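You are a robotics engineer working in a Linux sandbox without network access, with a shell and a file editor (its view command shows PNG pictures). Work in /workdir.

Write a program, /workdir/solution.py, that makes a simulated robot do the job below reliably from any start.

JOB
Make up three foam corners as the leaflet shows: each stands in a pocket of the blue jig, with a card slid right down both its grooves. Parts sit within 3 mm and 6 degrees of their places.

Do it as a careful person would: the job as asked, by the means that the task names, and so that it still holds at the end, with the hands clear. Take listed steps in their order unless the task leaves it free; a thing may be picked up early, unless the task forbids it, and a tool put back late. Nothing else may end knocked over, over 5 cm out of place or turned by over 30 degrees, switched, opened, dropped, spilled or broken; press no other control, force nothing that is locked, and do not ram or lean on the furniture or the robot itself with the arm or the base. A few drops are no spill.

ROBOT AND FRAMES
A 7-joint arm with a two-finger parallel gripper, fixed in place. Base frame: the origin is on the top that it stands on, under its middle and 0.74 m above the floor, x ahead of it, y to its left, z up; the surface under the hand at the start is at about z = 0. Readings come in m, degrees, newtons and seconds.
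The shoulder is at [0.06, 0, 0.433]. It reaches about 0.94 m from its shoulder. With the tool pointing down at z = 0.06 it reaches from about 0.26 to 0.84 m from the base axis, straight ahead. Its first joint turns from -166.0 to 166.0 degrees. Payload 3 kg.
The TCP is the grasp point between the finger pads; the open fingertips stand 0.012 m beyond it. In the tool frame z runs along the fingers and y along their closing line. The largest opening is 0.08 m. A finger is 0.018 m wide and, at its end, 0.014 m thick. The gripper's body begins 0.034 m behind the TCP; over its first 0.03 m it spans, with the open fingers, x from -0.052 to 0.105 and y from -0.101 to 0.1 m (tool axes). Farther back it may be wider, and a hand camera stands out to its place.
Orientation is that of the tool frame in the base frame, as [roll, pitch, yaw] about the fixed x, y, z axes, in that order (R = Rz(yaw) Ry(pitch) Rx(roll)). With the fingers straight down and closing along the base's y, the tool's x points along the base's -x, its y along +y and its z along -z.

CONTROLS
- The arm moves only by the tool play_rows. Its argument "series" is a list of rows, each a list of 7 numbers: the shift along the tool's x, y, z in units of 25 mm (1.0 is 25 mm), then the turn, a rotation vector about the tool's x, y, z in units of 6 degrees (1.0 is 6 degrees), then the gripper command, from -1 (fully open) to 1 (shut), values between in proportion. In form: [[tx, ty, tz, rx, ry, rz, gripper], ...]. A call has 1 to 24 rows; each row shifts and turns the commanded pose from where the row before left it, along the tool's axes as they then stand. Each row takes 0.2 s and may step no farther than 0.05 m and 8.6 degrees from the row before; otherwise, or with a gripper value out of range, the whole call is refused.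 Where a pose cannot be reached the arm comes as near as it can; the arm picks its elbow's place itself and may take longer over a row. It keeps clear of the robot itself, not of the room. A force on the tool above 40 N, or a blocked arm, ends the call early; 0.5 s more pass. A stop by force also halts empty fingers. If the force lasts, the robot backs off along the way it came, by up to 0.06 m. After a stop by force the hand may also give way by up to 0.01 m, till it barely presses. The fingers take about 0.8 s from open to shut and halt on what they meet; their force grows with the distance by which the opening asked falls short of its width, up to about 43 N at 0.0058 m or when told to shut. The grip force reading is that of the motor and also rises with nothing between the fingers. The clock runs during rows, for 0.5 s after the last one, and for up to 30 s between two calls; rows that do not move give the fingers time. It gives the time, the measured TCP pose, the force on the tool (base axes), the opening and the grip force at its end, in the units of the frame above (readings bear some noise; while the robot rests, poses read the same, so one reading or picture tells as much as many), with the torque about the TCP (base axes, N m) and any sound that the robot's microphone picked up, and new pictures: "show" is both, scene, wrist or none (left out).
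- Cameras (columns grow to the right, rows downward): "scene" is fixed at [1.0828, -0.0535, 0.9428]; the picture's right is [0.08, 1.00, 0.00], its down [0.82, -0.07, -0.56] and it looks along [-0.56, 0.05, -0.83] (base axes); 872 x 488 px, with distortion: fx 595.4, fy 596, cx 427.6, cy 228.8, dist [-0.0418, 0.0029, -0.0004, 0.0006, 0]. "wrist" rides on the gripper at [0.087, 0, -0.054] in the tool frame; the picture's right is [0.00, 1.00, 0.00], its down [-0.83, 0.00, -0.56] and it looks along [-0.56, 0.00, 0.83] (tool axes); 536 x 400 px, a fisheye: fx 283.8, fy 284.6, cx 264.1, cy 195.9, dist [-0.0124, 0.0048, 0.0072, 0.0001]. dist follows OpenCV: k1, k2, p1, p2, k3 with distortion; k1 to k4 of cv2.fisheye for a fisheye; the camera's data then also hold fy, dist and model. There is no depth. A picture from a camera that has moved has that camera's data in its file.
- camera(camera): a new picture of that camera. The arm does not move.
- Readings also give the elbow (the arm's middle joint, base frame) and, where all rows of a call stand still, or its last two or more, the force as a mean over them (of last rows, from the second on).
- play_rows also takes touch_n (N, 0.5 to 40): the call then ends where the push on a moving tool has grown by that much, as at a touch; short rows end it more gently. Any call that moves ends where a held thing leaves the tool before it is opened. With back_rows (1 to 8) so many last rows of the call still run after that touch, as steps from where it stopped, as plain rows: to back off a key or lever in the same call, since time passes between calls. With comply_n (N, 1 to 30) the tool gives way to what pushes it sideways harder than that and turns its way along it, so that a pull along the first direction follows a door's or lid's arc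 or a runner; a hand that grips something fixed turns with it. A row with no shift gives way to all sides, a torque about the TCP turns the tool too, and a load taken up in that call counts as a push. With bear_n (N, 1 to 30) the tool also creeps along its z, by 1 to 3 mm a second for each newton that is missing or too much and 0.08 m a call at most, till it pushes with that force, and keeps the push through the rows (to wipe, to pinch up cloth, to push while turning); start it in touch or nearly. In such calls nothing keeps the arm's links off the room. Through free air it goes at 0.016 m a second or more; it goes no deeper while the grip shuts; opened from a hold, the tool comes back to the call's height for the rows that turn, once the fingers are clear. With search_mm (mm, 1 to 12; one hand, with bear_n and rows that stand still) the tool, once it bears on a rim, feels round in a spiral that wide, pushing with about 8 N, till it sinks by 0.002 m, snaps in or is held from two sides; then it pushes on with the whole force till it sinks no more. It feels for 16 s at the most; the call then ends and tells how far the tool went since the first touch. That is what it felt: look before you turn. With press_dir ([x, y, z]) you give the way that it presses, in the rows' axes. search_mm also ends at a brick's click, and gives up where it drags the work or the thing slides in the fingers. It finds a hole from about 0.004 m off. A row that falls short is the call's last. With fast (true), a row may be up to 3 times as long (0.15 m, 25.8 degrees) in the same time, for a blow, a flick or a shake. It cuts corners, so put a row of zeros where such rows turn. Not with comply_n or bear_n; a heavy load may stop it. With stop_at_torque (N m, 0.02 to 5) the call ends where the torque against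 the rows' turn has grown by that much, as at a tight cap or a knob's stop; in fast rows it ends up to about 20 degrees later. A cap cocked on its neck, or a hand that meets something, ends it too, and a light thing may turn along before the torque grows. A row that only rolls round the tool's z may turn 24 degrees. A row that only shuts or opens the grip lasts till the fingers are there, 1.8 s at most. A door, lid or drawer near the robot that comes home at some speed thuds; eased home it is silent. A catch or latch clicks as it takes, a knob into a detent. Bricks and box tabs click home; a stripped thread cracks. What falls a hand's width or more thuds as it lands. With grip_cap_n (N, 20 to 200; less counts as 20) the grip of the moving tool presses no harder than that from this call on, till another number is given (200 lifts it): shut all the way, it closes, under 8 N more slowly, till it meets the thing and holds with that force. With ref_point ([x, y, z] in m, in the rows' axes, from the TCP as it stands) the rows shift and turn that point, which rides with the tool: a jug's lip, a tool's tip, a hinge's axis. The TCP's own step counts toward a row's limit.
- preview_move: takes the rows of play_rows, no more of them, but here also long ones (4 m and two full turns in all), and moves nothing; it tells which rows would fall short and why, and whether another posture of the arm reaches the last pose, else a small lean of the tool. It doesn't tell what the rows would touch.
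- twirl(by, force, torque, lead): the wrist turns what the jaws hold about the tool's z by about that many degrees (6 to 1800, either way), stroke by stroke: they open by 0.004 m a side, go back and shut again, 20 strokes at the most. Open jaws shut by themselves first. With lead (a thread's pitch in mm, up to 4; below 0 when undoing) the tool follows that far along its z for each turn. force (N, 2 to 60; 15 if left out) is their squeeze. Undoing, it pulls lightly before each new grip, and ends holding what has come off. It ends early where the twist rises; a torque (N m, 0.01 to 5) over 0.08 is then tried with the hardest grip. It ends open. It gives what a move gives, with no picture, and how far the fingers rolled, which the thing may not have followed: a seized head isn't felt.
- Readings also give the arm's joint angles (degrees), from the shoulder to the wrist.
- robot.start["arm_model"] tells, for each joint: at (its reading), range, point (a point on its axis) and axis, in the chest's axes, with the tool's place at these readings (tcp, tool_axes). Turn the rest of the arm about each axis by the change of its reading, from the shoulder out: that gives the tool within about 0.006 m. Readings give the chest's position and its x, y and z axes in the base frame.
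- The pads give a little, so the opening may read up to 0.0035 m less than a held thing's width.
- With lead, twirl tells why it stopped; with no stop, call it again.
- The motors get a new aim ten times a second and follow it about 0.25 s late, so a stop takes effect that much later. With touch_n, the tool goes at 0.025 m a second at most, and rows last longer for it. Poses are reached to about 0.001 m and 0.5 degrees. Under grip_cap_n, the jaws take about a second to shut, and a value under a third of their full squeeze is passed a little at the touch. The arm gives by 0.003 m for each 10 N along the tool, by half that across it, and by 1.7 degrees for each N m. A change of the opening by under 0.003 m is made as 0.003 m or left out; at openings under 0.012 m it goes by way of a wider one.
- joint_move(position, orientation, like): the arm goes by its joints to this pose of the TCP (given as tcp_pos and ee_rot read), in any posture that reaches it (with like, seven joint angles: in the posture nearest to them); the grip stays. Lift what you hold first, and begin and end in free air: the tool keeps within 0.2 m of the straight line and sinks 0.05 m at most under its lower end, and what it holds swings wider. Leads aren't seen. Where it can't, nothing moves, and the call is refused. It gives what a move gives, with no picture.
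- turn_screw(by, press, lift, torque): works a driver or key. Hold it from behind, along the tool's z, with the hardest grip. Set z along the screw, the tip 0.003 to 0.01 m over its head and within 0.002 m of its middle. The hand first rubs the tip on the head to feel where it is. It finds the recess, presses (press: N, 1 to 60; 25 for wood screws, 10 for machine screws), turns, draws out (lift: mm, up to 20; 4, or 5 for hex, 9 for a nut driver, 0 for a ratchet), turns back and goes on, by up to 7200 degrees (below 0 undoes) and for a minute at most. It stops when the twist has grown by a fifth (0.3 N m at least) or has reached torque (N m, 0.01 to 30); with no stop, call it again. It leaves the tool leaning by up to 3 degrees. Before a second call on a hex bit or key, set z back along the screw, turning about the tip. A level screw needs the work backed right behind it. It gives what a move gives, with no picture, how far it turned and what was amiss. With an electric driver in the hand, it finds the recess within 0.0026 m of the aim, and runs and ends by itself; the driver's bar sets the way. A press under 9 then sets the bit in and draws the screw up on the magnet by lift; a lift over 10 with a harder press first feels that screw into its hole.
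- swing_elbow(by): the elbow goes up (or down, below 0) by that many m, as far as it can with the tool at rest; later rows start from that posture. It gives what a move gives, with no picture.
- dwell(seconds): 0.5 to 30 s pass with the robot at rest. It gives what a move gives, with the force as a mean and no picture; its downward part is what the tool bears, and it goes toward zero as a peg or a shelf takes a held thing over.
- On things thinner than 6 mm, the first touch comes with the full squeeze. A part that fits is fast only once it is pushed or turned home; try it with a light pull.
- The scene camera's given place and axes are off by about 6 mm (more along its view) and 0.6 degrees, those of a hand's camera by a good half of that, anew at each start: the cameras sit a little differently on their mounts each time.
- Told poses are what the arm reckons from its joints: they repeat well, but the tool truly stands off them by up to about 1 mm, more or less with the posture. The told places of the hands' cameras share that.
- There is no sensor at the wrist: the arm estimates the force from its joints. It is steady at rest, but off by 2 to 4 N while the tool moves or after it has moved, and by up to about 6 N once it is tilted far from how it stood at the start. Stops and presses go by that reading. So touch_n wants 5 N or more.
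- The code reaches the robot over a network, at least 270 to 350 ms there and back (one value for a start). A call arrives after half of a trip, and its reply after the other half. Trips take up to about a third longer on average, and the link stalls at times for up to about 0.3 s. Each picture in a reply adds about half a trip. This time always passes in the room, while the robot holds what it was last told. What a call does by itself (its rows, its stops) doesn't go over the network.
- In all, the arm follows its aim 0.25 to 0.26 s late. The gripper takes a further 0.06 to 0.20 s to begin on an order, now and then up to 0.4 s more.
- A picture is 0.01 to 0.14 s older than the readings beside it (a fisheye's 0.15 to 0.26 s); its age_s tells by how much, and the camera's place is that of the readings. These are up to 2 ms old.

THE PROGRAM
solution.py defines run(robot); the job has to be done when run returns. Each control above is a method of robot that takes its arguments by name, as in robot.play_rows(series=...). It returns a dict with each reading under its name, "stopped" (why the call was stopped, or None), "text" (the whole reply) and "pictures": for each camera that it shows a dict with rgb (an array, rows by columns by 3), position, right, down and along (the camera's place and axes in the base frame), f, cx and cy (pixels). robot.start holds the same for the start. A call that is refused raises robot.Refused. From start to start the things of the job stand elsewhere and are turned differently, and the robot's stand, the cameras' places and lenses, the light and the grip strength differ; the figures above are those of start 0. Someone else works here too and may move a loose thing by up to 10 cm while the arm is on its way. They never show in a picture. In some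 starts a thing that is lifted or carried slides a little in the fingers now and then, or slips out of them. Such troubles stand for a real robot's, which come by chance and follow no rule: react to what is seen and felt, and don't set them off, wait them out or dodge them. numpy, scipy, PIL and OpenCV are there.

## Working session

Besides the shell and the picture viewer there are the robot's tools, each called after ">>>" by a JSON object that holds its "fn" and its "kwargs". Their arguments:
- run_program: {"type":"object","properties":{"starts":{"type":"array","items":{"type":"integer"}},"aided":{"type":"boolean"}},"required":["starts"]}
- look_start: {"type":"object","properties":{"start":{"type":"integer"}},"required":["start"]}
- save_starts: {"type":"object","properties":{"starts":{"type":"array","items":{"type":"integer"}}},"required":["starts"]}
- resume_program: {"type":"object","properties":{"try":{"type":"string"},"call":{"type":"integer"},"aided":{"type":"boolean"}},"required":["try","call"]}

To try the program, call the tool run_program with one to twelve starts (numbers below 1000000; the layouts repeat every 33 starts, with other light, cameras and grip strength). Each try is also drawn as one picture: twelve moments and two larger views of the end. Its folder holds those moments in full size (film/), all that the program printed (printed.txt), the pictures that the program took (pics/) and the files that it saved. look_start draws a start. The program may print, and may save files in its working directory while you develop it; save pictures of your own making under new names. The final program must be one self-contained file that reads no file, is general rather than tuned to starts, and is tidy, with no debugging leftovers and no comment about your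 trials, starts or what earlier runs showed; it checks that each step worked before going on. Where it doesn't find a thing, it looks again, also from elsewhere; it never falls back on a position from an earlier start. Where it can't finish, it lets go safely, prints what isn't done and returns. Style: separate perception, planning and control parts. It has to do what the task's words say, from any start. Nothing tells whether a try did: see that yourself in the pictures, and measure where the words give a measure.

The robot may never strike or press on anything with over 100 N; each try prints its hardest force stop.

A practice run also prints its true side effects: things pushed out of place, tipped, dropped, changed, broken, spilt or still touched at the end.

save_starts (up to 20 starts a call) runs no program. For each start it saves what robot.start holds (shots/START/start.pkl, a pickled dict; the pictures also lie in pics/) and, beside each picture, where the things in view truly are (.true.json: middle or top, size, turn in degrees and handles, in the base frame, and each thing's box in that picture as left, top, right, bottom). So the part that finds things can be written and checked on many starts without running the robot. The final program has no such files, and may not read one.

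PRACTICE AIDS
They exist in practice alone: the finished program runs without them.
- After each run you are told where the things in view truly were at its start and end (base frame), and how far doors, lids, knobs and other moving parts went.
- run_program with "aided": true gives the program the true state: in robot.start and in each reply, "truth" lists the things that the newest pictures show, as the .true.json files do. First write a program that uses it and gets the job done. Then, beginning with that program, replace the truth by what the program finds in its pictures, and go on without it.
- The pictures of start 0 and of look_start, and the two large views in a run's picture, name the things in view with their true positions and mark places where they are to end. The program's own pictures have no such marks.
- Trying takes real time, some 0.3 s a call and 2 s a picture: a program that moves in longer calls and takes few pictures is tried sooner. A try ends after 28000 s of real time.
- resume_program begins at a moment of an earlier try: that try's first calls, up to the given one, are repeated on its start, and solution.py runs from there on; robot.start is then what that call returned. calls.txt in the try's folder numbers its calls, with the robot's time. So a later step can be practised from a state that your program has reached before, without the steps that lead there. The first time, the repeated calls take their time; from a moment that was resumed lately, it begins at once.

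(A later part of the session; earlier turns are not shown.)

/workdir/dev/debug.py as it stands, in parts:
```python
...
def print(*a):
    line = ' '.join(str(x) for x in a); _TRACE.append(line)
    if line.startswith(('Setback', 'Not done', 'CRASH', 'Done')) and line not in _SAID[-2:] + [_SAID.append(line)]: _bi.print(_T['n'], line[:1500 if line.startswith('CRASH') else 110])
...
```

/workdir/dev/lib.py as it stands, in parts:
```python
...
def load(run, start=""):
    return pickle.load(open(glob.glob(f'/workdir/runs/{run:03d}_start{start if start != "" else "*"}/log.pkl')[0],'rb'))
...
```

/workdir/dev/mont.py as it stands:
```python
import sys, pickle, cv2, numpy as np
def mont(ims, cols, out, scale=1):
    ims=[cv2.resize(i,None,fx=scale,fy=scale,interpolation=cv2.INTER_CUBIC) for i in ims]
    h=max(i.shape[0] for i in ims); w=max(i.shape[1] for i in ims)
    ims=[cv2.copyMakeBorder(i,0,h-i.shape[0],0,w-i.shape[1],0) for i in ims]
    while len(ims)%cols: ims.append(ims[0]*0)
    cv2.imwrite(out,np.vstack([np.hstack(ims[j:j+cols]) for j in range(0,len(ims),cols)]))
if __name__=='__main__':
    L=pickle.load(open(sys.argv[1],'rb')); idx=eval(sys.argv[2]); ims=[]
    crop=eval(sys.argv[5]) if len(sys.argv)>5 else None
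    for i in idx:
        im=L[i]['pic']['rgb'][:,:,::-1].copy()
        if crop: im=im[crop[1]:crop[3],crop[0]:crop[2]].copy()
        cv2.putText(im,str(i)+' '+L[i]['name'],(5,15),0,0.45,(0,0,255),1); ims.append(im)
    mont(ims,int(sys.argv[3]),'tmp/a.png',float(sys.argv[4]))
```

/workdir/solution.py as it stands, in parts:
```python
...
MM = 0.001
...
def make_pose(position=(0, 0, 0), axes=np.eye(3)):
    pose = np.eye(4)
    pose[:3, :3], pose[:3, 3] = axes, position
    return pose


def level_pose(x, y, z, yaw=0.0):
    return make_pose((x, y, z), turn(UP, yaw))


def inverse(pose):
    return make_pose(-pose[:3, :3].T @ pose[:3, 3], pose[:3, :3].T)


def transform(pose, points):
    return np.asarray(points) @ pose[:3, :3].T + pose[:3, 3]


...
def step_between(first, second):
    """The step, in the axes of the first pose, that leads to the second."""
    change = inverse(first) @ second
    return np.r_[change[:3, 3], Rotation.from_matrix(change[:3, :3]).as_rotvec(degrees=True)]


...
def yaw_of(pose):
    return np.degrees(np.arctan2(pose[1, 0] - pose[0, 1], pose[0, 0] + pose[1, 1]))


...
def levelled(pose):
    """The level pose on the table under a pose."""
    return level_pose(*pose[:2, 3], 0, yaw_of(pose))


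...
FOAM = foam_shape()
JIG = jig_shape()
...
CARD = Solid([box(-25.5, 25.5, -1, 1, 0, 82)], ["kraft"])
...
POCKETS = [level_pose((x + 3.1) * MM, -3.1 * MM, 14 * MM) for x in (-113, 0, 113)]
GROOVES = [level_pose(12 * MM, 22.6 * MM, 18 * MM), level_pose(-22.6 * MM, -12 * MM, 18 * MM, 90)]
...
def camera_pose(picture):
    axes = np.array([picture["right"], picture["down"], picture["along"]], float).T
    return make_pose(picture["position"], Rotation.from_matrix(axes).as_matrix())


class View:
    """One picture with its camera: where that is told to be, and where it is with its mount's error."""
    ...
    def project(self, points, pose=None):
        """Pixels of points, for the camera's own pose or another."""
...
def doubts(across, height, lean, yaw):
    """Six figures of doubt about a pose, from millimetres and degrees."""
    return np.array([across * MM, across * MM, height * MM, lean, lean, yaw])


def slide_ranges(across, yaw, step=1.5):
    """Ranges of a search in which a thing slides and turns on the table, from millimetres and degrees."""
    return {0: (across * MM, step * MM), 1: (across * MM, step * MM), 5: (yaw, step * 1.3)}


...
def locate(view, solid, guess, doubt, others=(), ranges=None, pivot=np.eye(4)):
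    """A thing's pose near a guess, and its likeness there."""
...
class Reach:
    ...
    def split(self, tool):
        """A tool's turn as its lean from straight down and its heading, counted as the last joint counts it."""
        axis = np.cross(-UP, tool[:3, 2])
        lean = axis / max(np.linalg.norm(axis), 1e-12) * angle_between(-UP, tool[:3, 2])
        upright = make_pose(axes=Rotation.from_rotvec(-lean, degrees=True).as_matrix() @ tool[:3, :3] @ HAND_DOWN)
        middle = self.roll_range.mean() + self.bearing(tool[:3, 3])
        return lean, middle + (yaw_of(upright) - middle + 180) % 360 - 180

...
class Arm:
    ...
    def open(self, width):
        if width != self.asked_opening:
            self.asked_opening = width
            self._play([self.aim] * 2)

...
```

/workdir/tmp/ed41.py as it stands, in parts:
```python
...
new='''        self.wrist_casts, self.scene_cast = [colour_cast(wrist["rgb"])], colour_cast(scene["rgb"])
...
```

View /workdir/tmp/last175.png

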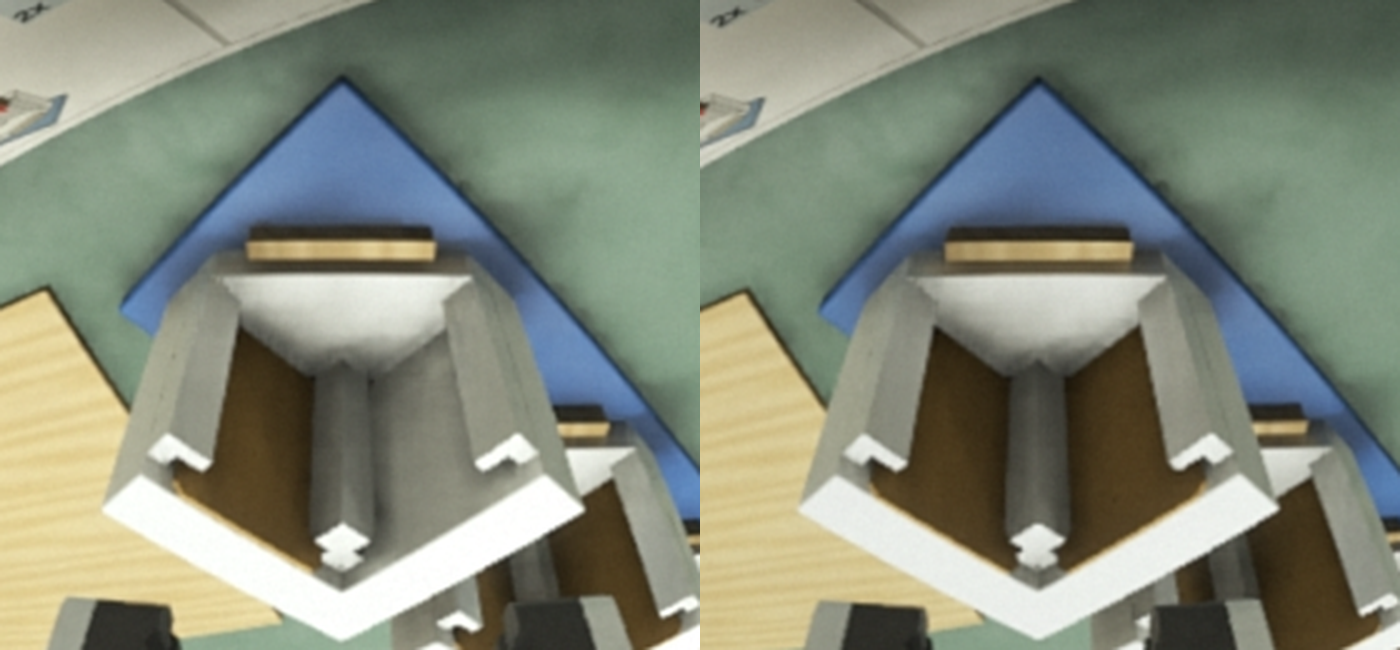

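```bash
cd /workdir && ls shots | head -5; python3 - <<'E'
import json,glob
f=sorted(glob.glob('/workdir/shots/*/pics/000_scene.true.json'))[0]
d=json.load(open(f)); print(json.dumps(d)[:1800])
E
tail -3 runs/082_start165/calls.txt; tail -3 runs/082_start166/calls.txt; grep -n "PLACE_TOLERANCE\|TURN_TOLERANCE" solution.py; sed -n '/    def seat_corner/,/    def pick_card/p' solution.py | head -150; python3 - <<'E'
import json
print(open('/workdir/start0/pics/000_scene.json').read()[:1500])
E
```

```text
0
1
10
11
12
{"time_s": 0.0, "things": [{"name": "corner jig", "centre": [0.474, -0.057, 0.015], "size": [0.345, 0.12, 0.03], "yaw": 8.0, "tilt": 0, "foot_top_z": [0.0, 0.03], "box": [354, 162, 456, 330]}, {"name": "grooved foam corner", "centre": [0.734, -0.375, 0.056], "size": [0.09, 0.09, 0.1], "yaw": 153.0, "tilt": 0, "foot_top_z": [0.006, 0.106], "box": [152, 331, 234, 426]}, {"name": "kraft facing card", "centre": [0.361, 0.125, 0.047], "size": [0.051, 0.002, 0.082], "yaw": 135.0, "tilt": 2, "foot_top_z": [0.006, 0.088], "box": [480, 152, 500, 192]}, {"name": "kraft facing card", "centre": [0.32, 0.084, 0.047], "size": [0.051, 0.002, 0.082], "yaw": 135.0, "tilt": 2, "foot_top_z": [0.006, 0.088], "box": [458, 137, 475, 178]}, {"name": "grooved foam corner", "centre": [0.627, -0.308, 0.056], "size": [0.09, 0.09, 0.1], "yaw": -119.0, "tilt": 0, "foot_top_z": [0.006, 0.106], "box": [206, 282, 296, 358]}, {"name": "kraft facing card", "centre": [0.283, 0.047, 0.047], "size": [0.051, 0.002, 0.082], "yaw": 135.0, "tilt": 2, "foot_top_z": [0.006, 0.088], "box": [436, 124, 455, 165]}, {"name": "kraft facing card", "centre": [0.299, 0.182, 0.047], "size": [0.051, 0.002, 0.082], "yaw": 135.0, "tilt": 2, "foot_top_z": [0.006, 0.088], "box": [505, 125, 523, 167]}, {"name": "grooved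 foam corner", "centre": [0.741, -0.196, 0.056], "size": [0.09, 0.09, 0.1], "yaw": -64.0, "tilt": 0, "foot_top_z": [0.006, 0.106], "box": [293, 323, 363, 422]}, {"name": "kraft facing card", "centre": [0.261, 0.143, 0.047], "size": [0.051, 0.002, 0.082], "yaw": 135.0, "tilt": 2, "foot_top_z": [0.006, 0.088], "box": [482, 112, 500, 153]}, {"name": "kraft facing card", "centre": [0.222, 0.104, 0.047], "size": [0.051, 0.002, 0.082], "yaw": 135.0, "tilt": 2, "foot_top_z": [0.006, 0.088], "box": [462, 99, 478, 141]}, 
292 580.0 s play_rows
293 581.0 s play_rows
294 582.4 s play_rows
270 536.1 s swing_elbow
271 537.1 s play_rows
272 538.3 s swing_elbow
2055:PLACE_TOLERANCE, TURN_TOLERANCE, HEIGHT_TOLERANCE = 2.0 * MM, 3.5, 2.5 * MM  # a little tighter than the job's
2995:        if np.linalg.norm(offset[:2]) > PLACE_TOLERANCE or abs(offset[5]) > TURN_TOLERANCE:
    def seat_corner(self, pocket):
        """Bring the held corner down into a pocket, looking at both on the way, and let it go there."""
        world = self.world

        def line_up(height, doubt):
            self.arm.move(self.tool_for(world.seat(pocket), height))
            view, load = self.look_with_load()
            if not can_seat(self.reach, self.tool_for(world.seat(pocket)), world.things()):
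                raise Trouble("the corner has swung in the fingers")
            jig = self.scout.confirm(view, JIG, world.jig, doubts(doubt, 1, 0.2, 1), load, POSSIBLE)
            world.jig = world.jig if jig is None else jig
            return jig is not None

        if not any(line_up(height, 3) for height in (self.carry_corner(world.seat(pocket)), OVER_NEIGHBOURS)):
            self.rest_corner()
            self.scout.find_jig()
            raise Trouble("the jig wasn't where it had been")
        line_up(OVER_FENCES, 1)
        self.arm.move(self.tool_for(world.seat(pocket), OVER_FENCES - 2 * MM))
        self.arm.feel(self.tool_for(world.seat(pocket), -0.5 * MM))
        foam = self.look_with_load()[1][0][1]
        if (foam - world.seat(pocket))[2, 3] > 4 * MM:
            if world.missing(CARD) and not self.lining:
                self.rest_corner()
                self.scout.find_astray(CARD, world.seat(pocket))
            raise Trouble("the corner doesn't go down into its pocket")
        world.seated[pocket] = foam
        world.faced |= {(pocket, groove) for groove in self.lining}
        world.cleared.discard(pocket)
        self.release()

    def fetch_corner(self, pocket):
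        """Do the next thing that brings a corner to an empty pocket."""
        world, seat = self.world, self.world.seat(pocket)
        if cards := [card for card in world.lying(CARD) if world.blocks(card, [pocket])]:
            self.empty_hand()
            if not self.retrieve_card(cards[0]) and any(world.blocks(card, [pocket]) for card in world.lying(CARD)):
                raise DeadEnd("a card lies in the pocket")
        elif self.held is not FOAM:
            self.empty_hand()
            self.pick_corner(seat)
        elif can_seat(self.reach, self.tool_for(seat), world.things()):
            self.seat_corner(pocket)
        else:
            self.rest_corner()

    def centre_corner(self, pocket):
        """Slide a corner to the middle of its pocket by one of its walls, whose card the pinch takes along."""
        world = self.world
        foam, seat = world.seated[pocket], world.seat(pocket)
        grasp = plan_grasp(self.reach, foam, seat, world.about(foam))
        if grasp is None or grasp.skew:
            raise Trouble("the corner can't be gripped in its pocket")
        self.grip_corner(foam, grasp)
        inward = -GROOVES[grasp.wall][:3, 1] * MM * ((pocket, grasp.wall) in world.faced)
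        self.arm.feel(self.tool_for(seat @ make_pose(inward)))
        world.seated[pocket] = seat
        self.release()

    def set_corner_aside(self, card):
        """Lift the seated corner nearest to a stray card out of the hand's way; gives whether there was one."""
        world, place = self.world, footing(card)
        for pocket, foam in sorted(world.seated.items(), key=lambda pair: apart(pair[1], place)[0]):
            if self.clearings < CLEARINGS and apart(foam, place)[0] < ELBOW_ROOM:
                grasp = plan_grasp(self.reach, foam, world.seat(pocket), world.about(foam))
                if grasp is not None and not grasp.skew and self.resting_place(foam, grasp.held) is not None:
                    self.clearings += 1
                    self.lift_corner(foam, grasp)
                    self.rest_corner()
                    return True
        return False

    # ---- The stand

    def confirm_stand(self, view, load=()):
        """Check the stand's place in a view; where it isn't there, find it anew."""
        stand = self.scout.confirm(view, STAND, self.world.stand, doubts(3, 0.5, 0.1, 2), load, 0.63)
        if stand is None:
            self.scout.find_stand([self.world.stand])
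            raise Trouble("the card stand wasn't where it had been")
        self.world.stand = stand

    def slide_stand(self, goal):
        """Move the stand to a pose by what the fingers hold of it."""
        held = inverse(self.arm.tool) @ self.world.stand
        try:
            self.arm.move(goal @ inverse(self.world.stand) @ self.arm.aim, stride=8 * MM)
        finally:
            self.world.stand = levelled(self.arm.tool @ held)

    def move_stand(self, goals):
        """Slide the empty stand by a slot's rails to the first goal with room for the hand; gives whether any had."""
        world = self.world
        for goal in goals:
            tool = plan_rail_grasp(self.reach, world.stand, goal, world.apart_from_stand(), world.strays)
            if tool is not None:
                break
        else:
            return False
        self.arm.open(RAIL_OPENING)
        self.arm.travel(backed_off(tool, 0.03))
        if self.arm.feel(tool) > 3 * MM:
            raise Trouble("the fingers met something on the way to the card stand")
        self.take(STAND, np.eye(4))
        try:
            if not self.holds():
                raise Trouble("the fingers missed the card stand's rails")
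            self.slide_stand(goal)
        finally:
            self.release()
        return True

    def make_room(self, card):
        """Slide the empty stand aside, with a stray card on it or away from one; gives whether it did."""
        world, before = self.world, self.world.stand
        if world.stocked or apart(before, world.stand_home)[0] > 0.2 or apart(before, footing(card))[0] > 0.3:
            return False
        if not self.move_stand(roomier_places(self.reach, before, world.jig, world.edge, world.apart_from_stand())):
            return False
        world.lose(CARD, card, (world.stand - before)[:3, 3] / 2)
        return True

    def put_stand_back(self):
        """Slide the empty stand back to its place; gives whether it was out of place."""
        world = self.world
        if world.stocked:
            return False
        self.confirm_stand(self.scout.look_at(world.stand, height=TRAVEL_HEIGHT))
        distance, angle = apart(levelled(world.stand), world.stand_home)
        if distance < 0.012 and angle < 8:
            return False
        way_back = step_between(levelled(world.stand), plan_stand_return(self.reach, world.stand, world.stand_home))
        if not self.move_stand(world.stand @ step_pose(part * way_back) for part in (1, 0.75, 0.5)):
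            raise Trouble("the hand has no room to slide the card stand back")
        return True

    # ---- Cards

    def pick_card(self):
{"position": [1.0828, -0.0535, 0.9428], "right": [0.0816, 0.9967, 0.0], "down": [0.8235, -0.0674, -0.5633], "along": [-0.5614, 0.046, -0.8263], "f": 595.4, "cx": 427.6, "cy": 228.8, "fy": 596.0, "dist": [-0.0418, 0.0029, -0.0004, 0.0006, 0], "model": "radial", "age_s": 0.087}
```

```bash
cd /workdir && sed -n 2600,2740p solution.py; sed -n 255,305p solution.py
```

```text
                continue
            return
        raise DeadEnd("no loose corner can be gripped")

    def carry_corner(self, place):
        """Take the held corner to above a place, low over the table as far as there is a way; gives how high above."""
        world, arm = self.world, self.arm
        height = LOW_CARRY - lowest(FOAM, place)
        goal, tumbled = self.tool_for(place, height), max(tilt_of(arm.aim @ self.in_hand), tilt_of(place)) > TUMBLED
        if world.astray(FOAM) == 1 + len(world.lying(FOAM)) and arm.aim[2, 3] < TRAVEL_HEIGHT and not tumbled:
            route = plan_low_route(self.reach, arm.aim, goal, self.in_hand, world.things())
            arm.move(*route, stride=25 * MM)
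            if route[-1] is goal:
                arm.raise_elbow()
                return height
            self.look_with_load()
        hang = arm.aim[2, 3] - lowest(FOAM, arm.aim @ self.in_hand)
        arm.travel(self.tool_for(place, OVER_NEIGHBOURS), max(hang + HIGH_CARRY, SWING_HEIGHT * tumbled))
        return OVER_NEIGHBOURS

    def resting_place(self, foam, in_hand):
        """A free place within reach for a corner that is held so; None if there is none."""
        world = self.world
        places = resting_places(self.reach, foam, in_hand, [world.jig, *world.vacated], world.edge, world.about(foam),
                                world.lying(CARD))
        return next((pose for pose in itertools.islice(places, 40) if self.arm.reaches(pose @ inverse(in_hand))), None)

    def rest_corner(self):
        """Put the held corner down on a free place."""
        world = self.world
        if (place := self.resting_place(self.arm.aim @ self.in_hand, self.in_hand)) is None:
            raise Trouble("there is no free place to put the corner on")
        for height in (self.carry_corner(place), 0.02):
            self.arm.move(self.tool_for(place, height))
            self.look_with_load()
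        self.arm.feel(self.tool_for(place, -7 * MM), 2 * MM)
        world.note(FOAM, self.arm.tool @ self.in_hand)
        world.rested.append((self.arm.tool @ self.in_hand, self.lining))
        self.release()

    def seat_corner(self, pocket):
        """Bring the held corner down into a pocket, looking at both on the way, and let it go there."""
        world = self.world

        def line_up(height, doubt):
            self.arm.move(self.tool_for(world.seat(pocket), height))
            view, load = self.look_with_load()
            if not can_seat(self.reach, self.tool_for(world.seat(pocket)), world.things()):
                raise Trouble("the corner has swung in the fingers")
            jig = self.scout.confirm(view, JIG, world.jig, doubts(doubt, 1, 0.2, 1), load, POSSIBLE)
            world.jig = world.jig if jig is None else jig
            return jig is not None

        if not any(line_up(height, 3) for height in (self.carry_corner(world.seat(pocket)), OVER_NEIGHBOURS)):
            self.rest_corner()
            self.scout.find_jig()
            raise Trouble("the jig wasn't where it had been")
        line_up(OVER_FENCES, 1)
        self.arm.move(self.tool_for(world.seat(pocket), OVER_FENCES - 2 * MM))
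        self.arm.feel(self.tool_for(world.seat(pocket), -0.5 * MM))
        foam = self.look_with_load()[1][0][1]
        if (foam - world.seat(pocket))[2, 3] > 4 * MM:
            if world.missing(CARD) and not self.lining:
                self.rest_corner()
                self.scout.find_astray(CARD, world.seat(pocket))
            raise Trouble("the corner doesn't go down into its pocket")
        world.seated[pocket] = foam
        world.faced |= {(pocket, groove) for groove in self.lining}
        world.cleared.discard(pocket)
        self.release()

    def fetch_corner(self, pocket):
        """Do the next thing that brings a corner to an empty pocket."""
        world, seat = self.world, self.world.seat(pocket)
        if cards := [card for card in world.lying(CARD) if world.blocks(card, [pocket])]:
            self.empty_hand()
            if not self.retrieve_card(cards[0]) and any(world.blocks(card, [pocket]) for card in world.lying(CARD)):
                raise DeadEnd("a card lies in the pocket")
        elif self.held is not FOAM:
            self.empty_hand()
            self.pick_corner(seat)
        elif can_seat(self.reach, self.tool_for(seat), world.things()):
            self.seat_corner(pocket)
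        else:
            self.rest_corner()

    def centre_corner(self, pocket):
        """Slide a corner to the middle of its pocket by one of its walls, whose card the pinch takes along."""
        world = self.world
        foam, seat = world.seated[pocket], world.seat(pocket)
        grasp = plan_grasp(self.reach, foam, seat, world.about(foam))
        if grasp is None or grasp.skew:
            raise Trouble("the corner can't be gripped in its pocket")
        self.grip_corner(foam, grasp)
        inward = -GROOVES[grasp.wall][:3, 1] * MM * ((pocket, grasp.wall) in world.faced)
        self.arm.feel(self.tool_for(seat @ make_pose(inward)))
        world.seated[pocket] = seat
        self.release()

    def set_corner_aside(self, card):
        """Lift the seated corner nearest to a stray card out of the hand's way; gives whether there was one."""
        world, place = self.world, footing(card)
        for pocket, foam in sorted(world.seated.items(), key=lambda pair: apart(pair[1], place)[0]):
            if self.clearings < CLEARINGS and apart(foam, place)[0] < ELBOW_ROOM:
                grasp = plan_grasp(self.reach, foam, world.seat(pocket), world.about(foam))
                if grasp is not None and not grasp.skew and self.resting_place(foam, grasp.held) is not None:
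                    self.clearings += 1
                    self.lift_corner(foam, grasp)
                    self.rest_corner()
                    return True
        return False

    # ---- The stand

    def confirm_stand(self, view, load=()):
        """Check the stand's place in a view; where it isn't there, find it anew."""
        stand = self.scout.confirm(view, STAND, self.world.stand, doubts(3, 0.5, 0.1, 2), load, 0.63)
        if stand is None:
            self.scout.find_stand([self.world.stand])
            raise Trouble("the card stand wasn't where it had been")
        self.world.stand = stand

    def slide_stand(self, goal):
        """Move the stand to a pose by what the fingers hold of it."""
        held = inverse(self.arm.tool) @ self.world.stand
        try:
            self.arm.move(goal @ inverse(self.world.stand) @ self.arm.aim, stride=8 * MM)
        finally:
            self.world.stand = levelled(self.arm.tool @ held)

    def move_stand(self, goals):
        """Slide the empty stand by a slot's rails to the first goal with room for the hand; gives whether any had."""
        world = self.world
        for goal in goals:
            tool = plan_rail_grasp(self.reach, world.stand, goal, world.apart_from_stand(), world.strays)
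            if tool is not None:
                break
        else:
            return False
        self.arm.open(RAIL_OPENING)
        self.arm.travel(backed_off(tool, 0.03))
    for x in (-113, 0, 113):
        bar = [np.array([x, 0]) + along * a + across * b
               for a, b in ((-30.5, 27.4), (30.5, 27.4), (30.5, 34.4), (-30.5, 34.4))]
        prisms += [box(x - 50.7, x - 43.7, -44.3, 42.7, 14, 30), box(x - 42.7, x + 44.3, 43.7, 50.7, 14, 30),
                   prism(bar, 14, 26)]
    return Solid(prisms, ["blue"] + ["wood"] * 9, edge_gap=4 * MM)


def stand_shape():
    """Origin under the middle; a plate with a pair of rails for each card."""
    prisms = [box(-85, 85, -85, 85, 0, 6)]
    for x, y in itertools.product((-42, 42), (-55, 0, 55)):
        prisms += [box(x - 19, x + 19, y + side * 1.4, y + side * 8.4, 6, 24) for side in (-1, 1)]
    return Solid(prisms, ["wood"] * len(prisms), edge_gap=[3 * MM] + [12 * MM] * (len(prisms) - 1))


def finger_shape(side):
    """One finger in the tool's frame, with the jaws shut."""
    return Solid([box(-9, 9, 0, side * 14, -10, 12), box(-10, 10, side * 4, side * 20, -20, -10),
                  box(-11, 11, side * 8, side * 27, -36, -20)], edge_gap=5 * MM)


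FOAM = foam_shape()
JIG = jig_shape()
STAND = stand_shape()
CARD = Solid([box(-25.5, 25.5, -1, 1, 0, 82)], ["kraft"])
LEAFLET = Solid([box(-210, 210, 0, 2, 0, 300)], ["pale"], 6 * MM, 20 * MM)
LEAFLET_BERTH = Solid([box(-230, 230, -18, 120, *levels) for levels in itertools.pairwise((0, 25, 50, 70, 320))],
                      edge_gap=0.04, skin_gap=0.2)
FINGERS = {side: finger_shape(side) for side in (-1, 1)}
PALM = Solid([box(-21, 21, -101, 101, -60, -34), box(-32, 32, -103, 103, -125, -60)], edge_gap=8 * MM)
HAND_FITTINGS = Solid([box(-52, -20, -20, 20, -95, -50), box(72, 116, -20, 20, -90, -42),
                       box(30, 75, -10, 10, -112, -62), box(-55, 55, -55, 55, -270, -125)], edge_gap=8 * MM)
ROBOT_BODY = [(Solid([box(-150, 150, -220, 220, 0, 106)], edge_gap=0.2, skin_gap=0.2), np.eye(4))]

FINGERTIP = 12 * MM  # how far the fingers reach beyond the grasp point
RAIL_HEIGHT = 18 * MM
FOAM_HEIGHT, CARD_HEIGHT, CARD_WIDTH = 100 * MM, 82 * MM, 51 * MM
WALL, WALL_AND_LIP = 20 * MM, 29.5 * MM  # a wall's thickness, and the same at its end
LIP_BEGINS = 76 * MM  # from the apex along a wall
APEX_FOOT = np.array([-45, 45, 0]) * MM
APEX = unit(APEX_FOOT)
WALL_WAYS = np.array([[1.0, 0, 0], [0, -1.0, 0]])
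CARD_OUTLINE = np.array([[-25.5, 0, 0], [25.5, 0, 0], [25.5, 0, 82], [-25.5, 0, 82]]) * MM
LEAFLET_LEAN = turn([1, 0, 0], -30)
WORKSPACE = np.array([[-0.25, -0.85], [1.1, 0.85]])

# Where a corner stands in the jig's frame, and a card in a corner's and in the stand's frame.
POCKETS = [level_pose((x + 3.1) * MM, -3.1 * MM, 14 * MM) for x in (-113, 0, 113)]
GROOVES = [level_pose(12 * MM, 22.6 * MM, 18 * MM), level_pose(-22.6 * MM, -12 * MM, 18 * MM, 90)]
SLOTS = [level_pose(x * MM, y * MM, 6 * MM) for x, y in itertools.product((-42, 42), (-55, 0, 55))]
```

```bash
cd /workdir && ls tmp/ends*; sed -n 228,254p solution.py; grep -n "def seat\b" -A6 solution.py; grep -n "\.seat(\|POCKETS\[" solution.py; grep -n "OVER_FENCES" solution.py | head -3; cat > tmp/pool.py <<'E'
exec(open('/workdir/dev/lib.py').read())
FO, CO = [], []
for fn in sys.argv[1:]:
  for line in open(fn):
    if not line.strip(): continue
    st, jig, foams, cards = line.split('|')
    jx, jy, jyaw = map(float, jig.split())
    F = np.array(foams.split(), float).reshape(-1, 4); C = np.array(cards.split(), float).reshape(-1, 4)
    best=None
    for dy in np.arange(-0.5, 0.51, 0.1):
        J = level_pose(jx * MM, jy * MM, 0, jyaw + dy); fo, co = [], []
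        for P in POCKETS:
            want = transform(J @ P, FOAM.middle) / MM; f = F[np.linalg.norm(F[:, :3] - want, axis=1).argmin()]
            fo.append((J[:3,:3].T @ (f[:3]-want))[:2])
            for g,G in enumerate(GROOVES):
                want = transform(J @ P @ G, CARD.middle) / MM; c = C[np.linalg.norm(C[:, :3] - want, axis=1).argmin()]
                if np.linalg.norm(c[:3]-want)<10: co.append(np.r_[(J[:3,:3].T @ (c[:3]-want))[:2], g])
        a=np.vstack([np.array(fo)-[.2,-.2],np.array(co)[:,:2]-[-.9,.9]]); s=np.sum((a-a.mean(0))**2)
        if best is None or s<best[0]: best=(s,fo,co)
    FO+=best[1]; CO+=best[2]
FO,CO=np.array(FO),np.array(CO)
D=np.array([[-1,1],[1,1]])/2**.5   # toward apex, sideways
f,c=FO@D.T,CO[:,:2]@D.T
print('foam n',len(f),'mean',f.mean(0),'std',f.std(0),'min',f.min(0),'max',f.max(0))
for g in (0,1):
    k=c[CO[:,2]==g]; print('card',g,len(k),'mean',k.mean(0),'std',k.std(0),'min',k.min(0),'max',k.max(0))
for s in (0,.3,.5,.7,.9,1.1):
    nf=np.linalg.norm(f-[s,0],axis=1); nc=np.linalg.norm(c-[s,0],axis=1)
    print('shift',s,'foam max %.2f p95 %.2f'%(nf.max(),np.percentile(nf,95)),'card max %.2f p95 %.2f'%(nc.max(),np.percentile(nc,95)))
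E
python3 tmp/pool.py tmp/ends73.txt tmp/ends82.txt
```

```text
tmp/ends58.png
tmp/ends58.txt
tmp/ends67.txt
tmp/ends73.txt
tmp/ends82.txt
            rate[np.abs(rate) < 1e-12] = 1e-12
            crossing = (limits + margin - points @ normals.T) / rate
            enter = np.where(rate < 0, crossing, 0).max(axis=1)
            leave = np.where(rate > 0, crossing, 1).min(axis=1)
            hidden |= np.maximum(enter, 0) < np.minimum(leave, 1)
        return hidden


def foam_shape():
    """Origin under the middle; wall 0 runs along x at +y, wall 1 along y at -x."""
    def from_apex(outline, low, high):
        return prism([(u - 45, 45 - v) for u, v in outline], low, high)

    def block(u0, u1, v0, v1, low, high):
        return from_apex([(u0, v0), (u1, v0), (u1, v1), (u0, v1)], low, high)

    wall_and_lip = [(0, 90, 0, 20, 0, 100), (84, 90, 20, 24.8, 18, 92), (76, 90, 24.8, 29.5, 18, 92)]
    prisms = [block(*b) for b in wall_and_lip] + [block(*b[2:4], *b[:2], *b[4:]) for b in wall_and_lip]
    prisms += [block(20, 30, 20, 30, 18, 92), block(24.8, 36, 24.8, 36, 18, 92),
               from_apex([(0, 0), (90, 0), (90, 29.5), (29.5, 90), (0, 90)], 0, 18)]
    return Solid(prisms, ["white"] * len(prisms))


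def jig_shape():
    """Origin under the middle; a blue plate with three fences round each pocket."""
    prisms = [box(-172.5, 172.5, -60, 60, 0, 14)]
    along, across = unit(np.array([1.0, 1.0])), unit(np.array([1.0, -1.0]))
2148:    def seat(self, pocket):
2149-        return self.jig @ POCKETS[pocket]
2150-
2151-    def blocks(self, card, pockets):
2152-        """Whether a card lies where a corner is to be lowered into one of these pockets."""
2153-        ways_in = [(FOAM, shifted(self.seat(pocket), rise * UP)) for pocket in pockets if pocket not in self.seated
2154-                   for rise in (0, 0.015, 0.03)]
2094:        return [(FOAM, POCKETS[pocket]) for pocket in self.seated]
2149:        return self.jig @ POCKETS[pocket]
2153:        ways_in = [(FOAM, shifted(self.seat(pocket), rise * UP)) for pocket in pockets if pocket not in self.seated
2380:            world.jig, seat = jig, jig @ POCKETS[pocket]
2645:            self.arm.move(self.tool_for(world.seat(pocket), height))
2647:            if not can_seat(self.reach, self.tool_for(world.seat(pocket)), world.things()):
2653:        if not any(line_up(height, 3) for height in (self.carry_corner(world.seat(pocket)), OVER_NEIGHBOURS)):
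2658:        self.arm.move(self.tool_for(world.seat(pocket), OVER_FENCES - 2 * MM))
2659:        self.arm.feel(self.tool_for(world.seat(pocket), -0.5 * MM))
2661:        if (foam - world.seat(pocket))[2, 3] > 4 * MM:
2664:                self.scout.find_astray(CARD, world.seat(pocket))
2673:        world, seat = self.world, self.world.seat(pocket)
2689:        foam, seat = world.seated[pocket], world.seat(pocket)
2704:                grasp = plan_grasp(self.reach, foam, world.seat(pocket), world.about(foam))
2402:OVER_NEIGHBOURS, OVER_FENCES = 112 * MM, 24 * MM  # heights of a held corner over its place
2657:        line_up(OVER_FENCES, 1)
2658:        self.arm.move(self.tool_for(world.seat(pocket), OVER_FENCES - 2 * MM))
foam n 72 mean [-0.47 -0.18] std [0.47 0.83] min [-1.36 -1.73] max [0.51 1.77]
card 0 72 mean [ 1.42 -0.62] std [0.49 0.96] min [ 0.3  -2.51] max [2.52 2.91]
card 1 71 mean [ 1.15 -0.15] std [0.6  0.84] min [-0.07 -1.96] max [3.03 2.25]
shift 0 foam max 1.92 p95 1.75 card max 3.06 p95 2.55
shift 0.3 foam max 2.10 p95 1.87 card max 2.96 p95 2.37
shift 0.5 foam max 2.23 p95 2.01 card max 2.93 p95 2.22
shift 0.7 foam max 2.37 p95 2.15 card max 2.91 p95 2.09
shift 0.9 foam max 2.52 p95 2.30 card max 2.91 p95 2.12
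shift 1.1 foam max 2.68 p95 2.47 card max 2.92 p95 2.02
```

```bash
cd /workdir && sed -n '/^class View/,/^def /p' solution.py | head -90; sed -n '/    def confirm(/,/^    def [a-z]/p' solution.py; sed -n '/^def locate(/,/^def [a-z]/p' solution.py; sed -n '/^def doubts/,+5p' solution.py; cat runs/082_start165/pics/$(ls runs/082_start165/pics | grep json | tail -1); ls runs/082_start165/pics | tail -10; grep -n "View(" solution.py
```

```text
class View:
    """One picture with its camera: where that is told to be, and where it is with its mount's error."""

    def __init__(self, picture, cast, told, mount_error=None, tool=None, opening=0.0):
        self.cast, self.told, self.calibrated = cast, told, mount_error is not None
        self.pose = told @ mount_error if self.calibrated else told
        self.focal = np.array([picture["f"], picture.get("fy", picture["f"])])
        self.centre = np.array([picture["cx"], picture["cy"]])
        self.dist = np.r_[picture.get("dist", []), np.zeros(5)]
        self.fisheye = picture.get("model") == "fisheye"
        self.image = cv2.GaussianBlur(np.asarray(picture["rgb"], np.float32), (0, 0), 0.7)
        self.tool = tool
        self.hand = [] if tool is None else hand_parts(tool, opening)
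        self._colours = self._edge_maps = None

    @property
    def eye(self):
        return self.pose[:3, 3]

    def project(self, points, pose=None):
        """Pixels of points, for the camera's own pose or another."""
        pose = self.pose if pose is None else pose
        local = (points - pose[:3, 3]) @ pose[:3, :3]
        flat, depth, k = local[..., :2], local[..., 2], self.dist
        if self.fisheye:
            radius = np.linalg.norm(flat, axis=-1) + 1e-12
            angle = np.minimum(np.arctan2(radius, depth), 1.5)
            a2 = angle ** 2
            flat = flat * (angle * (1 + a2 * (k[0] + a2 * (k[1] + a2 * (k[2] + a2 * k[3])))) / radius)[..., None]
        else:
            x, y = np.moveaxis(np.clip(flat / np.maximum(depth, 1e-6)[..., None], -1.3, 1.3), -1, 0)
            r2 = x * x + y * y
            scale = 1 + r2 * (k[0] + r2 * (k[1] + r2 * k[4]))
            flat = np.stack([x * scale + 2 * k[2] * x * y + k[3] * (r2 + 2 * x * x),
                             y * scale + 2 * k[3] * x * y + k[2] * (r2 + 2 * y * y)], axis=-1)
        return flat * self.focal + self.centre

    def frames(self, pixels, border=5):
        """Which pixels lie within the picture."""
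        size = np.array(self.image.shape[1::-1])
        inside = np.all((pixels > border) & (pixels < size - 1 - border), axis=-1)
        if self.fisheye:
            inside &= np.linalg.norm(pixels - self.centre, axis=-1) < 1.05 * self.focal[0]
        return inside

    def sees(self, points, others=()):
        """Which points are in the picture and hidden neither by the hand nor by the other things."""
        seen = self.frames(self.project(points))
        for things, margin in ((self.hand, 2 * MM), (others, 0.3 * MM)):
            for solid, pose in things:
                back = inverse(pose)
                seen[seen] = ~solid.hides(transform(back, points[seen]), transform(back, self.eye), margin)
        return seen

    @staticmethod
    def sample(image, pixels, method=cv2.INTER_LINEAR):
        """An image's values at pixels that needn't be whole numbers."""
        grid = np.atleast_2d(pixels[..., 0]).astype(np.float32), np.atleast_2d(pixels[..., 1]).astype(np.float32)
        if not grid[0].size:
            return np.zeros(pixels.shape[:-1] + image.shape[2:], np.float32)
        return cv2.remap(image, *grid, method).reshape(pixels.shape[:-1] + image.shape[2:])

    def colour(self, name):
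        """A map, from 0 to 1, of how much each pixel looks like that material."""
        if self._colours is None:
            red, green, blue = np.moveaxis(np.log(self.image + 4) - self.cast, -1, 0)
            warmth, greenness = red - blue, green - red
            wood = ramp(warmth, 0.1, 0.22) * ramp(-greenness, -0.05, 0.0)
            beyond_wood = warmth - np.interp(green, np.log([80, 135, 210]), [0.68, 0.6, 0.46]).astype(np.float32)
            white = (ramp(-np.abs(warmth + 0.04), -0.28, -0.18) * ramp(-greenness, -0.13, -0.07)
                     * ramp(green, np.log(30), np.log(55)))
            short_of_wood = np.interp(green, np.log([110, 155, 185, 210]), [0.32, 0.25, 0.19, 0.11]) - warmth
            pale = ramp(short_of_wood, -0.03, 0.03) * ramp(-greenness, -0.1, -0.05) * ramp(warmth, -0.45, -0.3)
            self._colours = {"white": white, "pale": pale.astype(np.float32), "wood": wood,
                             "kraft": wood * ramp(beyond_wood, -0.05, 0.05),
                             "dull kraft": wood * ramp(warmth, 0.15, 0.45),
                             "blue": ramp(blue - green, 0.12, 0.24) * ramp(-warmth, 0.25, 0.4),
                             "table": ramp(greenness, 0.06, 0.11) * ramp(green - blue, -0.08, -0.02)}
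        return self._colours[name]

    def edge_maps(self):
        """For eight directions, how clearly each pixel lies on an edge that crosses that direction."""
        if self._edge_maps is None:
            dx, dy = (cv2.Sobel(self.image, cv2.CV_32F, *order, scale=1 / 8) for order in ((1, 0), (0, 1)))
            maps = []
            for angle in np.arange(8) * np.pi / 8:
                c, s = float(np.cos(angle)), float(np.sin(angle))
                across, along = np.linalg.norm(c * dx + s * dy, axis=2), np.linalg.norm(c * dy - s * dx, axis=2)
                strength = np.maximum(across - 1.2 * along - 0.7, 0)
                maps.append(cv2.GaussianBlur(strength / (strength + 6), (0, 0), 1.0))
    def confirm(self, view, solid, pose, doubt, held=(), least=LIKELY):
        """The pose of a known thing as a view shows it; None if it isn't there."""
        others, guess = [*self.world.things(pose), *held], pose if solid is FOAM else levelled(pose)
        stages = [(doubt, slide_ranges(2 * doubt[0] / MM, 4)), (doubt * [3, 3, 1, 1, 1, 3], slide_ranges(24, 11, 2.2))]
        pose, merit = locate_by_stages(view, solid, guess, stages, CLEAR, others)
        return pose if merit > least else None

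    def inspect(self, pocket):
def locate(view, solid, guess, doubt, others=(), ranges=None, pivot=np.eye(4)):
    """A thing's pose near a guess, and its likeness there."""
    starts = [guess] + (search_nearby(view, solid, guess, ranges, others, pivot) if ranges else [])
    fits = [fit_edges([view], solid, start, doubt, others, prior=guess)[0] for start in starts]
    merits = [likeness(view, solid, pose, others) for pose in fits]
    best = int(np.argmax(merits)) if max(merits) > merits[0] + 0.05 else 0
    return fits[best], merits[best]


def locate_by_stages(view, solid, guess, stages, clear, others=(), pivot=np.eye(4)):
def doubts(across, height, lean, yaw):
    """Six figures of doubt about a pose, from millimetres and degrees."""
    return np.array([across * MM, across * MM, height * MM, lean, lean, yaw])


def slide_ranges(across, yaw, step=1.5):
{"position": [0.3058, 0.1232, 0.2487], "right": [-0.4463, 0.8949, -0.0002], "down": [0.7743, 0.3863, 0.5012], "along": [0.4486, 0.2236, -0.8653], "f": 283.8, "cx": 264.1, "cy": 195.9, "fy": 284.6, "dist": [-0.0124, 0.0048, 0.0072, 0.0001], "model": "fisheye", "age_s": 0.174}327_wrist.json
327_wrist.png
330_wrist.json
330_wrist.png
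333_wrist.json
333_wrist.png
335_wrist.json
335_wrist.png
337_wrist.json
337_wrist.png
2038:        return View(picture, cast, tool @ self.mount, self.mount_error, tool, self.arm.opening)
2042:        return View(picture, self.scene_cast, camera_pose(picture), tool=self.arm.tool, opening=self.arm.opening)
```

```bash
cd /workdir && sed -n 2015,2045p solution.py; cat > tmp/fine.py <<'E'
exec(open('/workdir/dev/lib.py').read())
from PIL import Image
# foam offset in its pocket from the last three close-ups; cards: bounded by their groove, settle 1.5 mm toward the apex
for line in open(sys.argv[2]):
    st, jig, foams, cards = line.split('|')
    jx, jy, jyaw = map(float, jig.split()); J0 = level_pose(jx*MM, jy*MM, 0, jyaw)
    files = sorted(glob.glob(f'/workdir/runs/{sys.argv[1]}_start{st}/pics/*_wrist.json'))[-4:-1]
    out = []
    for f in files:
        pic = json.load(open(f)); pic['rgb'] = np.array(Image.open(f[:-4]+'png').convert('RGB'))
        told = camera_pose(pic); mount = make_pose(np.array([0.087,0,-0.054]))
        mount[:3,:3] = np.array([[0,1,0],[-0.83,0,-0.56],[-0.56,0,0.83]]).T / np.array([1,np.hypot(.83,.56),np.hypot(.83,.56)])
        v = View(pic, np.zeros(3), told, None, told @ inverse(mount), 0.05)
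        k = int(np.argmin([np.linalg.norm(v.project(transform(J0@P, np.array([[0,0,.05]])))[0]-v.centre) for P in POCKETS]))
        J, F = J0, [J0@P for P in POCKETS]
        for _ in range(3):   # let the camera take up the common error, then fit the corner in the plane
            both = lambda: None
            Fk = locate(v, FOAM, F[k], doubts(4,3,1,2), [(FOAM,p) for i,p in enumerate(F) if i!=k]+[(JIG,J)], slide_ranges(6,2))[0]
            lift = Fk @ inverse(levelled(Fk)) if False else None
            rel = inverse(Fk) @ v.pose
            flat = level_pose(Fk[0,3], Fk[1,3], 0.014, yaw_of(Fk))
            v.pose = flat @ rel; F[k] = flat
            J = locate(v, JIG, J, doubts(4,0.1,0.02,1), [(FOAM,p) for p in F], slide_ranges(6,2))[0]
            F = [p if i==k else J@POCKETS[i] for i,p in enumerate(F)]
        o = step_between(J@POCKETS[k], F[k])
        rel = inverse(J@POCKETS[k]) @ F[k]
        cs = [np.linalg.norm(transform(rel@G, CARD.middle)[:2] + np.array([-1.1,1.1])*MM - transform(G, CARD.middle)[:2])/MM for G in GROOVES]
        out.append('p%d (%+.1f %+.1f %+.1f°) cards %.1f' % (k, o[0]/MM, o[1]/MM, o[5], max(cs)))
    print(st, ' | '.join(out))
E
python3 tmp/fine.py 082 tmp/ends82.txt
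```

```text
    def pinch(self, force):
        self.asked_opening = 0.0
        self._play([self.aim] * 2, grip_cap_n=force)

    def picture(self, camera):
        self._play([self.aim], show=camera)
        return self.reply["pictures"][camera]


class Eyes:
    """Takes pictures, and learns how the hand's camera sits and how it tints them."""

    def __init__(self, arm, start):
        wrist, scene = start["pictures"]["wrist"], start["pictures"]["scene"]
        self.arm = arm
        self.mount, self.mount_error = inverse(arm.tool) @ camera_pose(wrist), None
        self.wrist_casts, self.scene_cast = [colour_cast(wrist["rgb"])], colour_cast(scene["rgb"])

    def wrist(self):
        picture = self.arm.picture("wrist")
        self.wrist_casts.append(colour_cast(picture["rgb"]))
        tool = make_pose(self.arm.tool[:3, 3], camera_pose(picture)[:3, :3] @ self.mount[:3, :3].T)
        cast = np.median(self.wrist_casts, axis=0)
        return View(picture, cast, tool @ self.mount, self.mount_error, tool, self.arm.opening)

    def scene(self):
        picture = self.arm.picture("scene")
        return View(picture, self.scene_cast, camera_pose(picture), tool=self.arm.tool, opening=self.arm.opening)

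    def calibrate(self, views, sightings):
        """Learn the mount's error from views of the jig from several sides; gives the jig's pose."""
162 p0 (-0.2 -0.8 -0.3°) cards 1.4 | p1 (+0.6 -0.6 +0.2°) cards 0.8 | p2 (+1.5 +0.2 +0.0°) cards 1.3
163 p0 (+0.3 -0.9 +0.3°) cards 1.0 | p1 (-0.5 -1.0 +0.2°) cards 1.7 | p2 (+0.3 -1.5 +0.1°) cards 0.9
164 p0 (+0.2 -0.2 -0.2°) cards 1.3 | p1 (+0.5 -0.3 -0.1°) cards 1.0 | p2 (+0.7 -0.9 +0.3°) cards 0.6
165 p0 (-3.8 -8.4 -0.5°) cards 8.8 | p1 (+0.3 -0.8 +0.0°) cards 0.9 | p2 (+2.8 -11.7 +0.5°) cards 10.9
166 p0 (-0.3 -0.8 -0.2°) cards 1.5 | p1 (-0.2 -1.0 -0.2°) cards 1.4 | p2 (-0.3 -1.7 +0.1°) cards 1.5
167 p0 (-0.1 -1.2 -0.3°) cards 1.3 | p1 (-0.5 +0.0 +0.1°) cards 2.0 | p2 (+0.8 -0.5 -0.4°) cards 0.9
169 p0 (-0.0 -0.8 -0.2°) cards 1.2 | p1 (-0.5 -1.1 -0.3°) cards 1.7 | p2 (-1.4 -0.8 -0.4°) cards 2.6
170 p0 (-1.0 -2.0 +0.1°) cards 2.3 | p1 (-0.6 -0.8 -0.3°) cards 1.8 | p1 (-1.4 -0.4 +0.5°) cards 2.8
175 p0 (+0.1 -0.7 +0.4°) cards 1.3 | p1 (-0.8 -0.9 -0.2°) cards 1.9 | p2 (+0.8 +0.2 -0.2°) cards 1.4
177 p0 (+0.9 -0.5 -0.1°) cards 0.7 | p1 (+0.5 -0.6 +0.3°) cards 1.0 | p2 (-0.0 -1.5 +0.0°) cards 1.2
178 p0 (-0.6 -0.5 -0.1°) cards 1.8 | p1 (+0.4 -0.2 -0.1°) cards 1.1 | p2 (-0.1 -1.7 +0.2°) cards 1.4
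179 p0 (+0.9 -0.0 +0.4°) cards 1.2 | p0 (+0.3 +0.4 +0.8°) cards 1.9 | p2 (+1.3 -0.7 +0.0°) cards 0.4
```

```bash
cd /workdir && python3 - <<'E'
from PIL import Image
import glob
fs=sorted(glob.glob('runs/082_start165/pics/*_wrist.png'))[-6:]
o=Image.new('RGB',(536*3,800)); [o.paste(Image.open(f),(536*(i%3),400*(i//3))) for i,f in enumerate(fs)]; o.save('tmp/last165.png'); print(fs)
E
sed -n 2045,2054p solution.py; sed -n '/    def survey/,/    def [a-z_]*(self.*:$/p' solution.py; sed -n '/    def find_jig/,+32p' solution.py
```

```text
['runs/082_start165/pics/316_wrist.png', 'runs/082_start165/pics/327_wrist.png', 'runs/082_start165/pics/330_wrist.png', 'runs/082_start165/pics/333_wrist.png', 'runs/082_start165/pics/335_wrist.png', 'runs/082_start165/pics/337_wrist.png']
        """Learn the mount's error from views of the jig from several sides; gives the jig's pose."""
        jig, self.mount_error = fit_mount(views, sightings)
        return jig


# ======================================================================================
# Tracking
# ======================================================================================

STRAY_VIEW_HEIGHT = {CARD: 0.21, FOAM: 0.27}
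    def survey(self):
        """Find the jig, learn from it how the hand's camera sits, and find the stand and the corners."""
        first = self.eyes.scene()
        self.arm.move(at_height(self.arm.aim, max(self.arm.aim[2, 3], SEARCH_HEIGHT)))
        (rough, *_), view = self.seek(self.jigs, [pose for pose, _ in self.jigs(first, WORKSPACE)[:1]], "the jig")
        self.mark_leaflet(itertools.chain([first, view], self.overviews()), rough)
        views, sightings = [], []
        for swing, height in ((-60, 0.26), (20, 0.19), (100, 0.26), (170, 0.19), (-20, 0.26), (60, 0.19)):
            if len(views) < 4:
                axes = turn(UP, self.reach.bearing(rough[:3, 3]) + swing) @ HAND_DOWN
                self.arm.travel(self.reach.kept_out(make_pose([*rough[:2, 3], height], axes)))
                view = self.eyes.wrist()
                for jig, merit in self.jigs(view, around(rough, 0.25))[:1]:
                    if merit > SURE and all(apart(jig, other)[0] < 0.025 for other in sightings[-1:]):
                        views, sightings = views + [view], sightings + [jig]
                    elif merit > SURE:
                        views, sightings, rough = [view], [jig], jig
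        if len(views) < 3:
            raise Trouble("the jig doesn't show from enough sides")
        self.world.jig = self.eyes.calibrate(views, sightings)
        self.world.loose = [pose for pose, merit in self.corners(first, WORKSPACE) if merit > SURE][:len(POCKETS)]
        view = self.find_stand([pose for pose, merit in self.stands(first, WORKSPACE)[:1] if merit > POSSIBLE])
        self.world.stand_home = self.world.stand
        away = away_from_robot(self.reach, self.world.stand)
        self.find_edge(view, make_pose(self.world.stand[:3, 3], np.c_[np.cross(away, UP), away, UP]))

    def mark_leaflet(self, views, jig):
    def find_jig(self):
        """Find the jig anew, and let the corners in it follow."""
        world = self.world
        jig = levelled(self.seek(self.jigs, [world.jig], "the jig")[0][0])
        world.seated = {pocket: jig @ inverse(world.jig) @ foam for pocket, foam in world.seated.items()}
        world.jig = jig

    def standing_corners(self):
        """Find loose corners that stand upright; gives those just seen, the fullest and then the nearest first."""
        world = self.world
        try:
            found, _ = self.seek(self.corners, sorted(world.loose, key=self.reach.radius), "a loose corner")
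        except Trouble:
            for foam in world.loose:
                world.lose(FOAM, foam)
            return []
        unseen = [pose for pose in world.loose if all(apart(pose, other)[0] > 0.12 for other in found)]
        world.loose = (found + unseen)[:len(POCKETS) - len(world.seated)]
        return sorted(found[:len(world.loose)], key=lambda foam: self.reach.radius(foam) - len(world.lining(foam)))

    def find_corners(self):
        """Find loose corners one after another: one that was lost, those that stand, then any that lie elsewhere."""
        world = self.world
        for place in world.lost_at[FOAM][-1:]:
            if world.astray(FOAM) and (foam := self.find_astray(FOAM, place)) is not None:
                yield foam
        if world.loose or world.missing(FOAM):
            yield from self.standing_corners()
        for place in world.places_to_search(FOAM):
            likely = world.missing(FOAM) or any(apart(place, foam)[0] < 0.12 for foam in world.lying(FOAM))
            if likely and (foam := self.find_astray(FOAM, place)) is not None:
                yield foam
```

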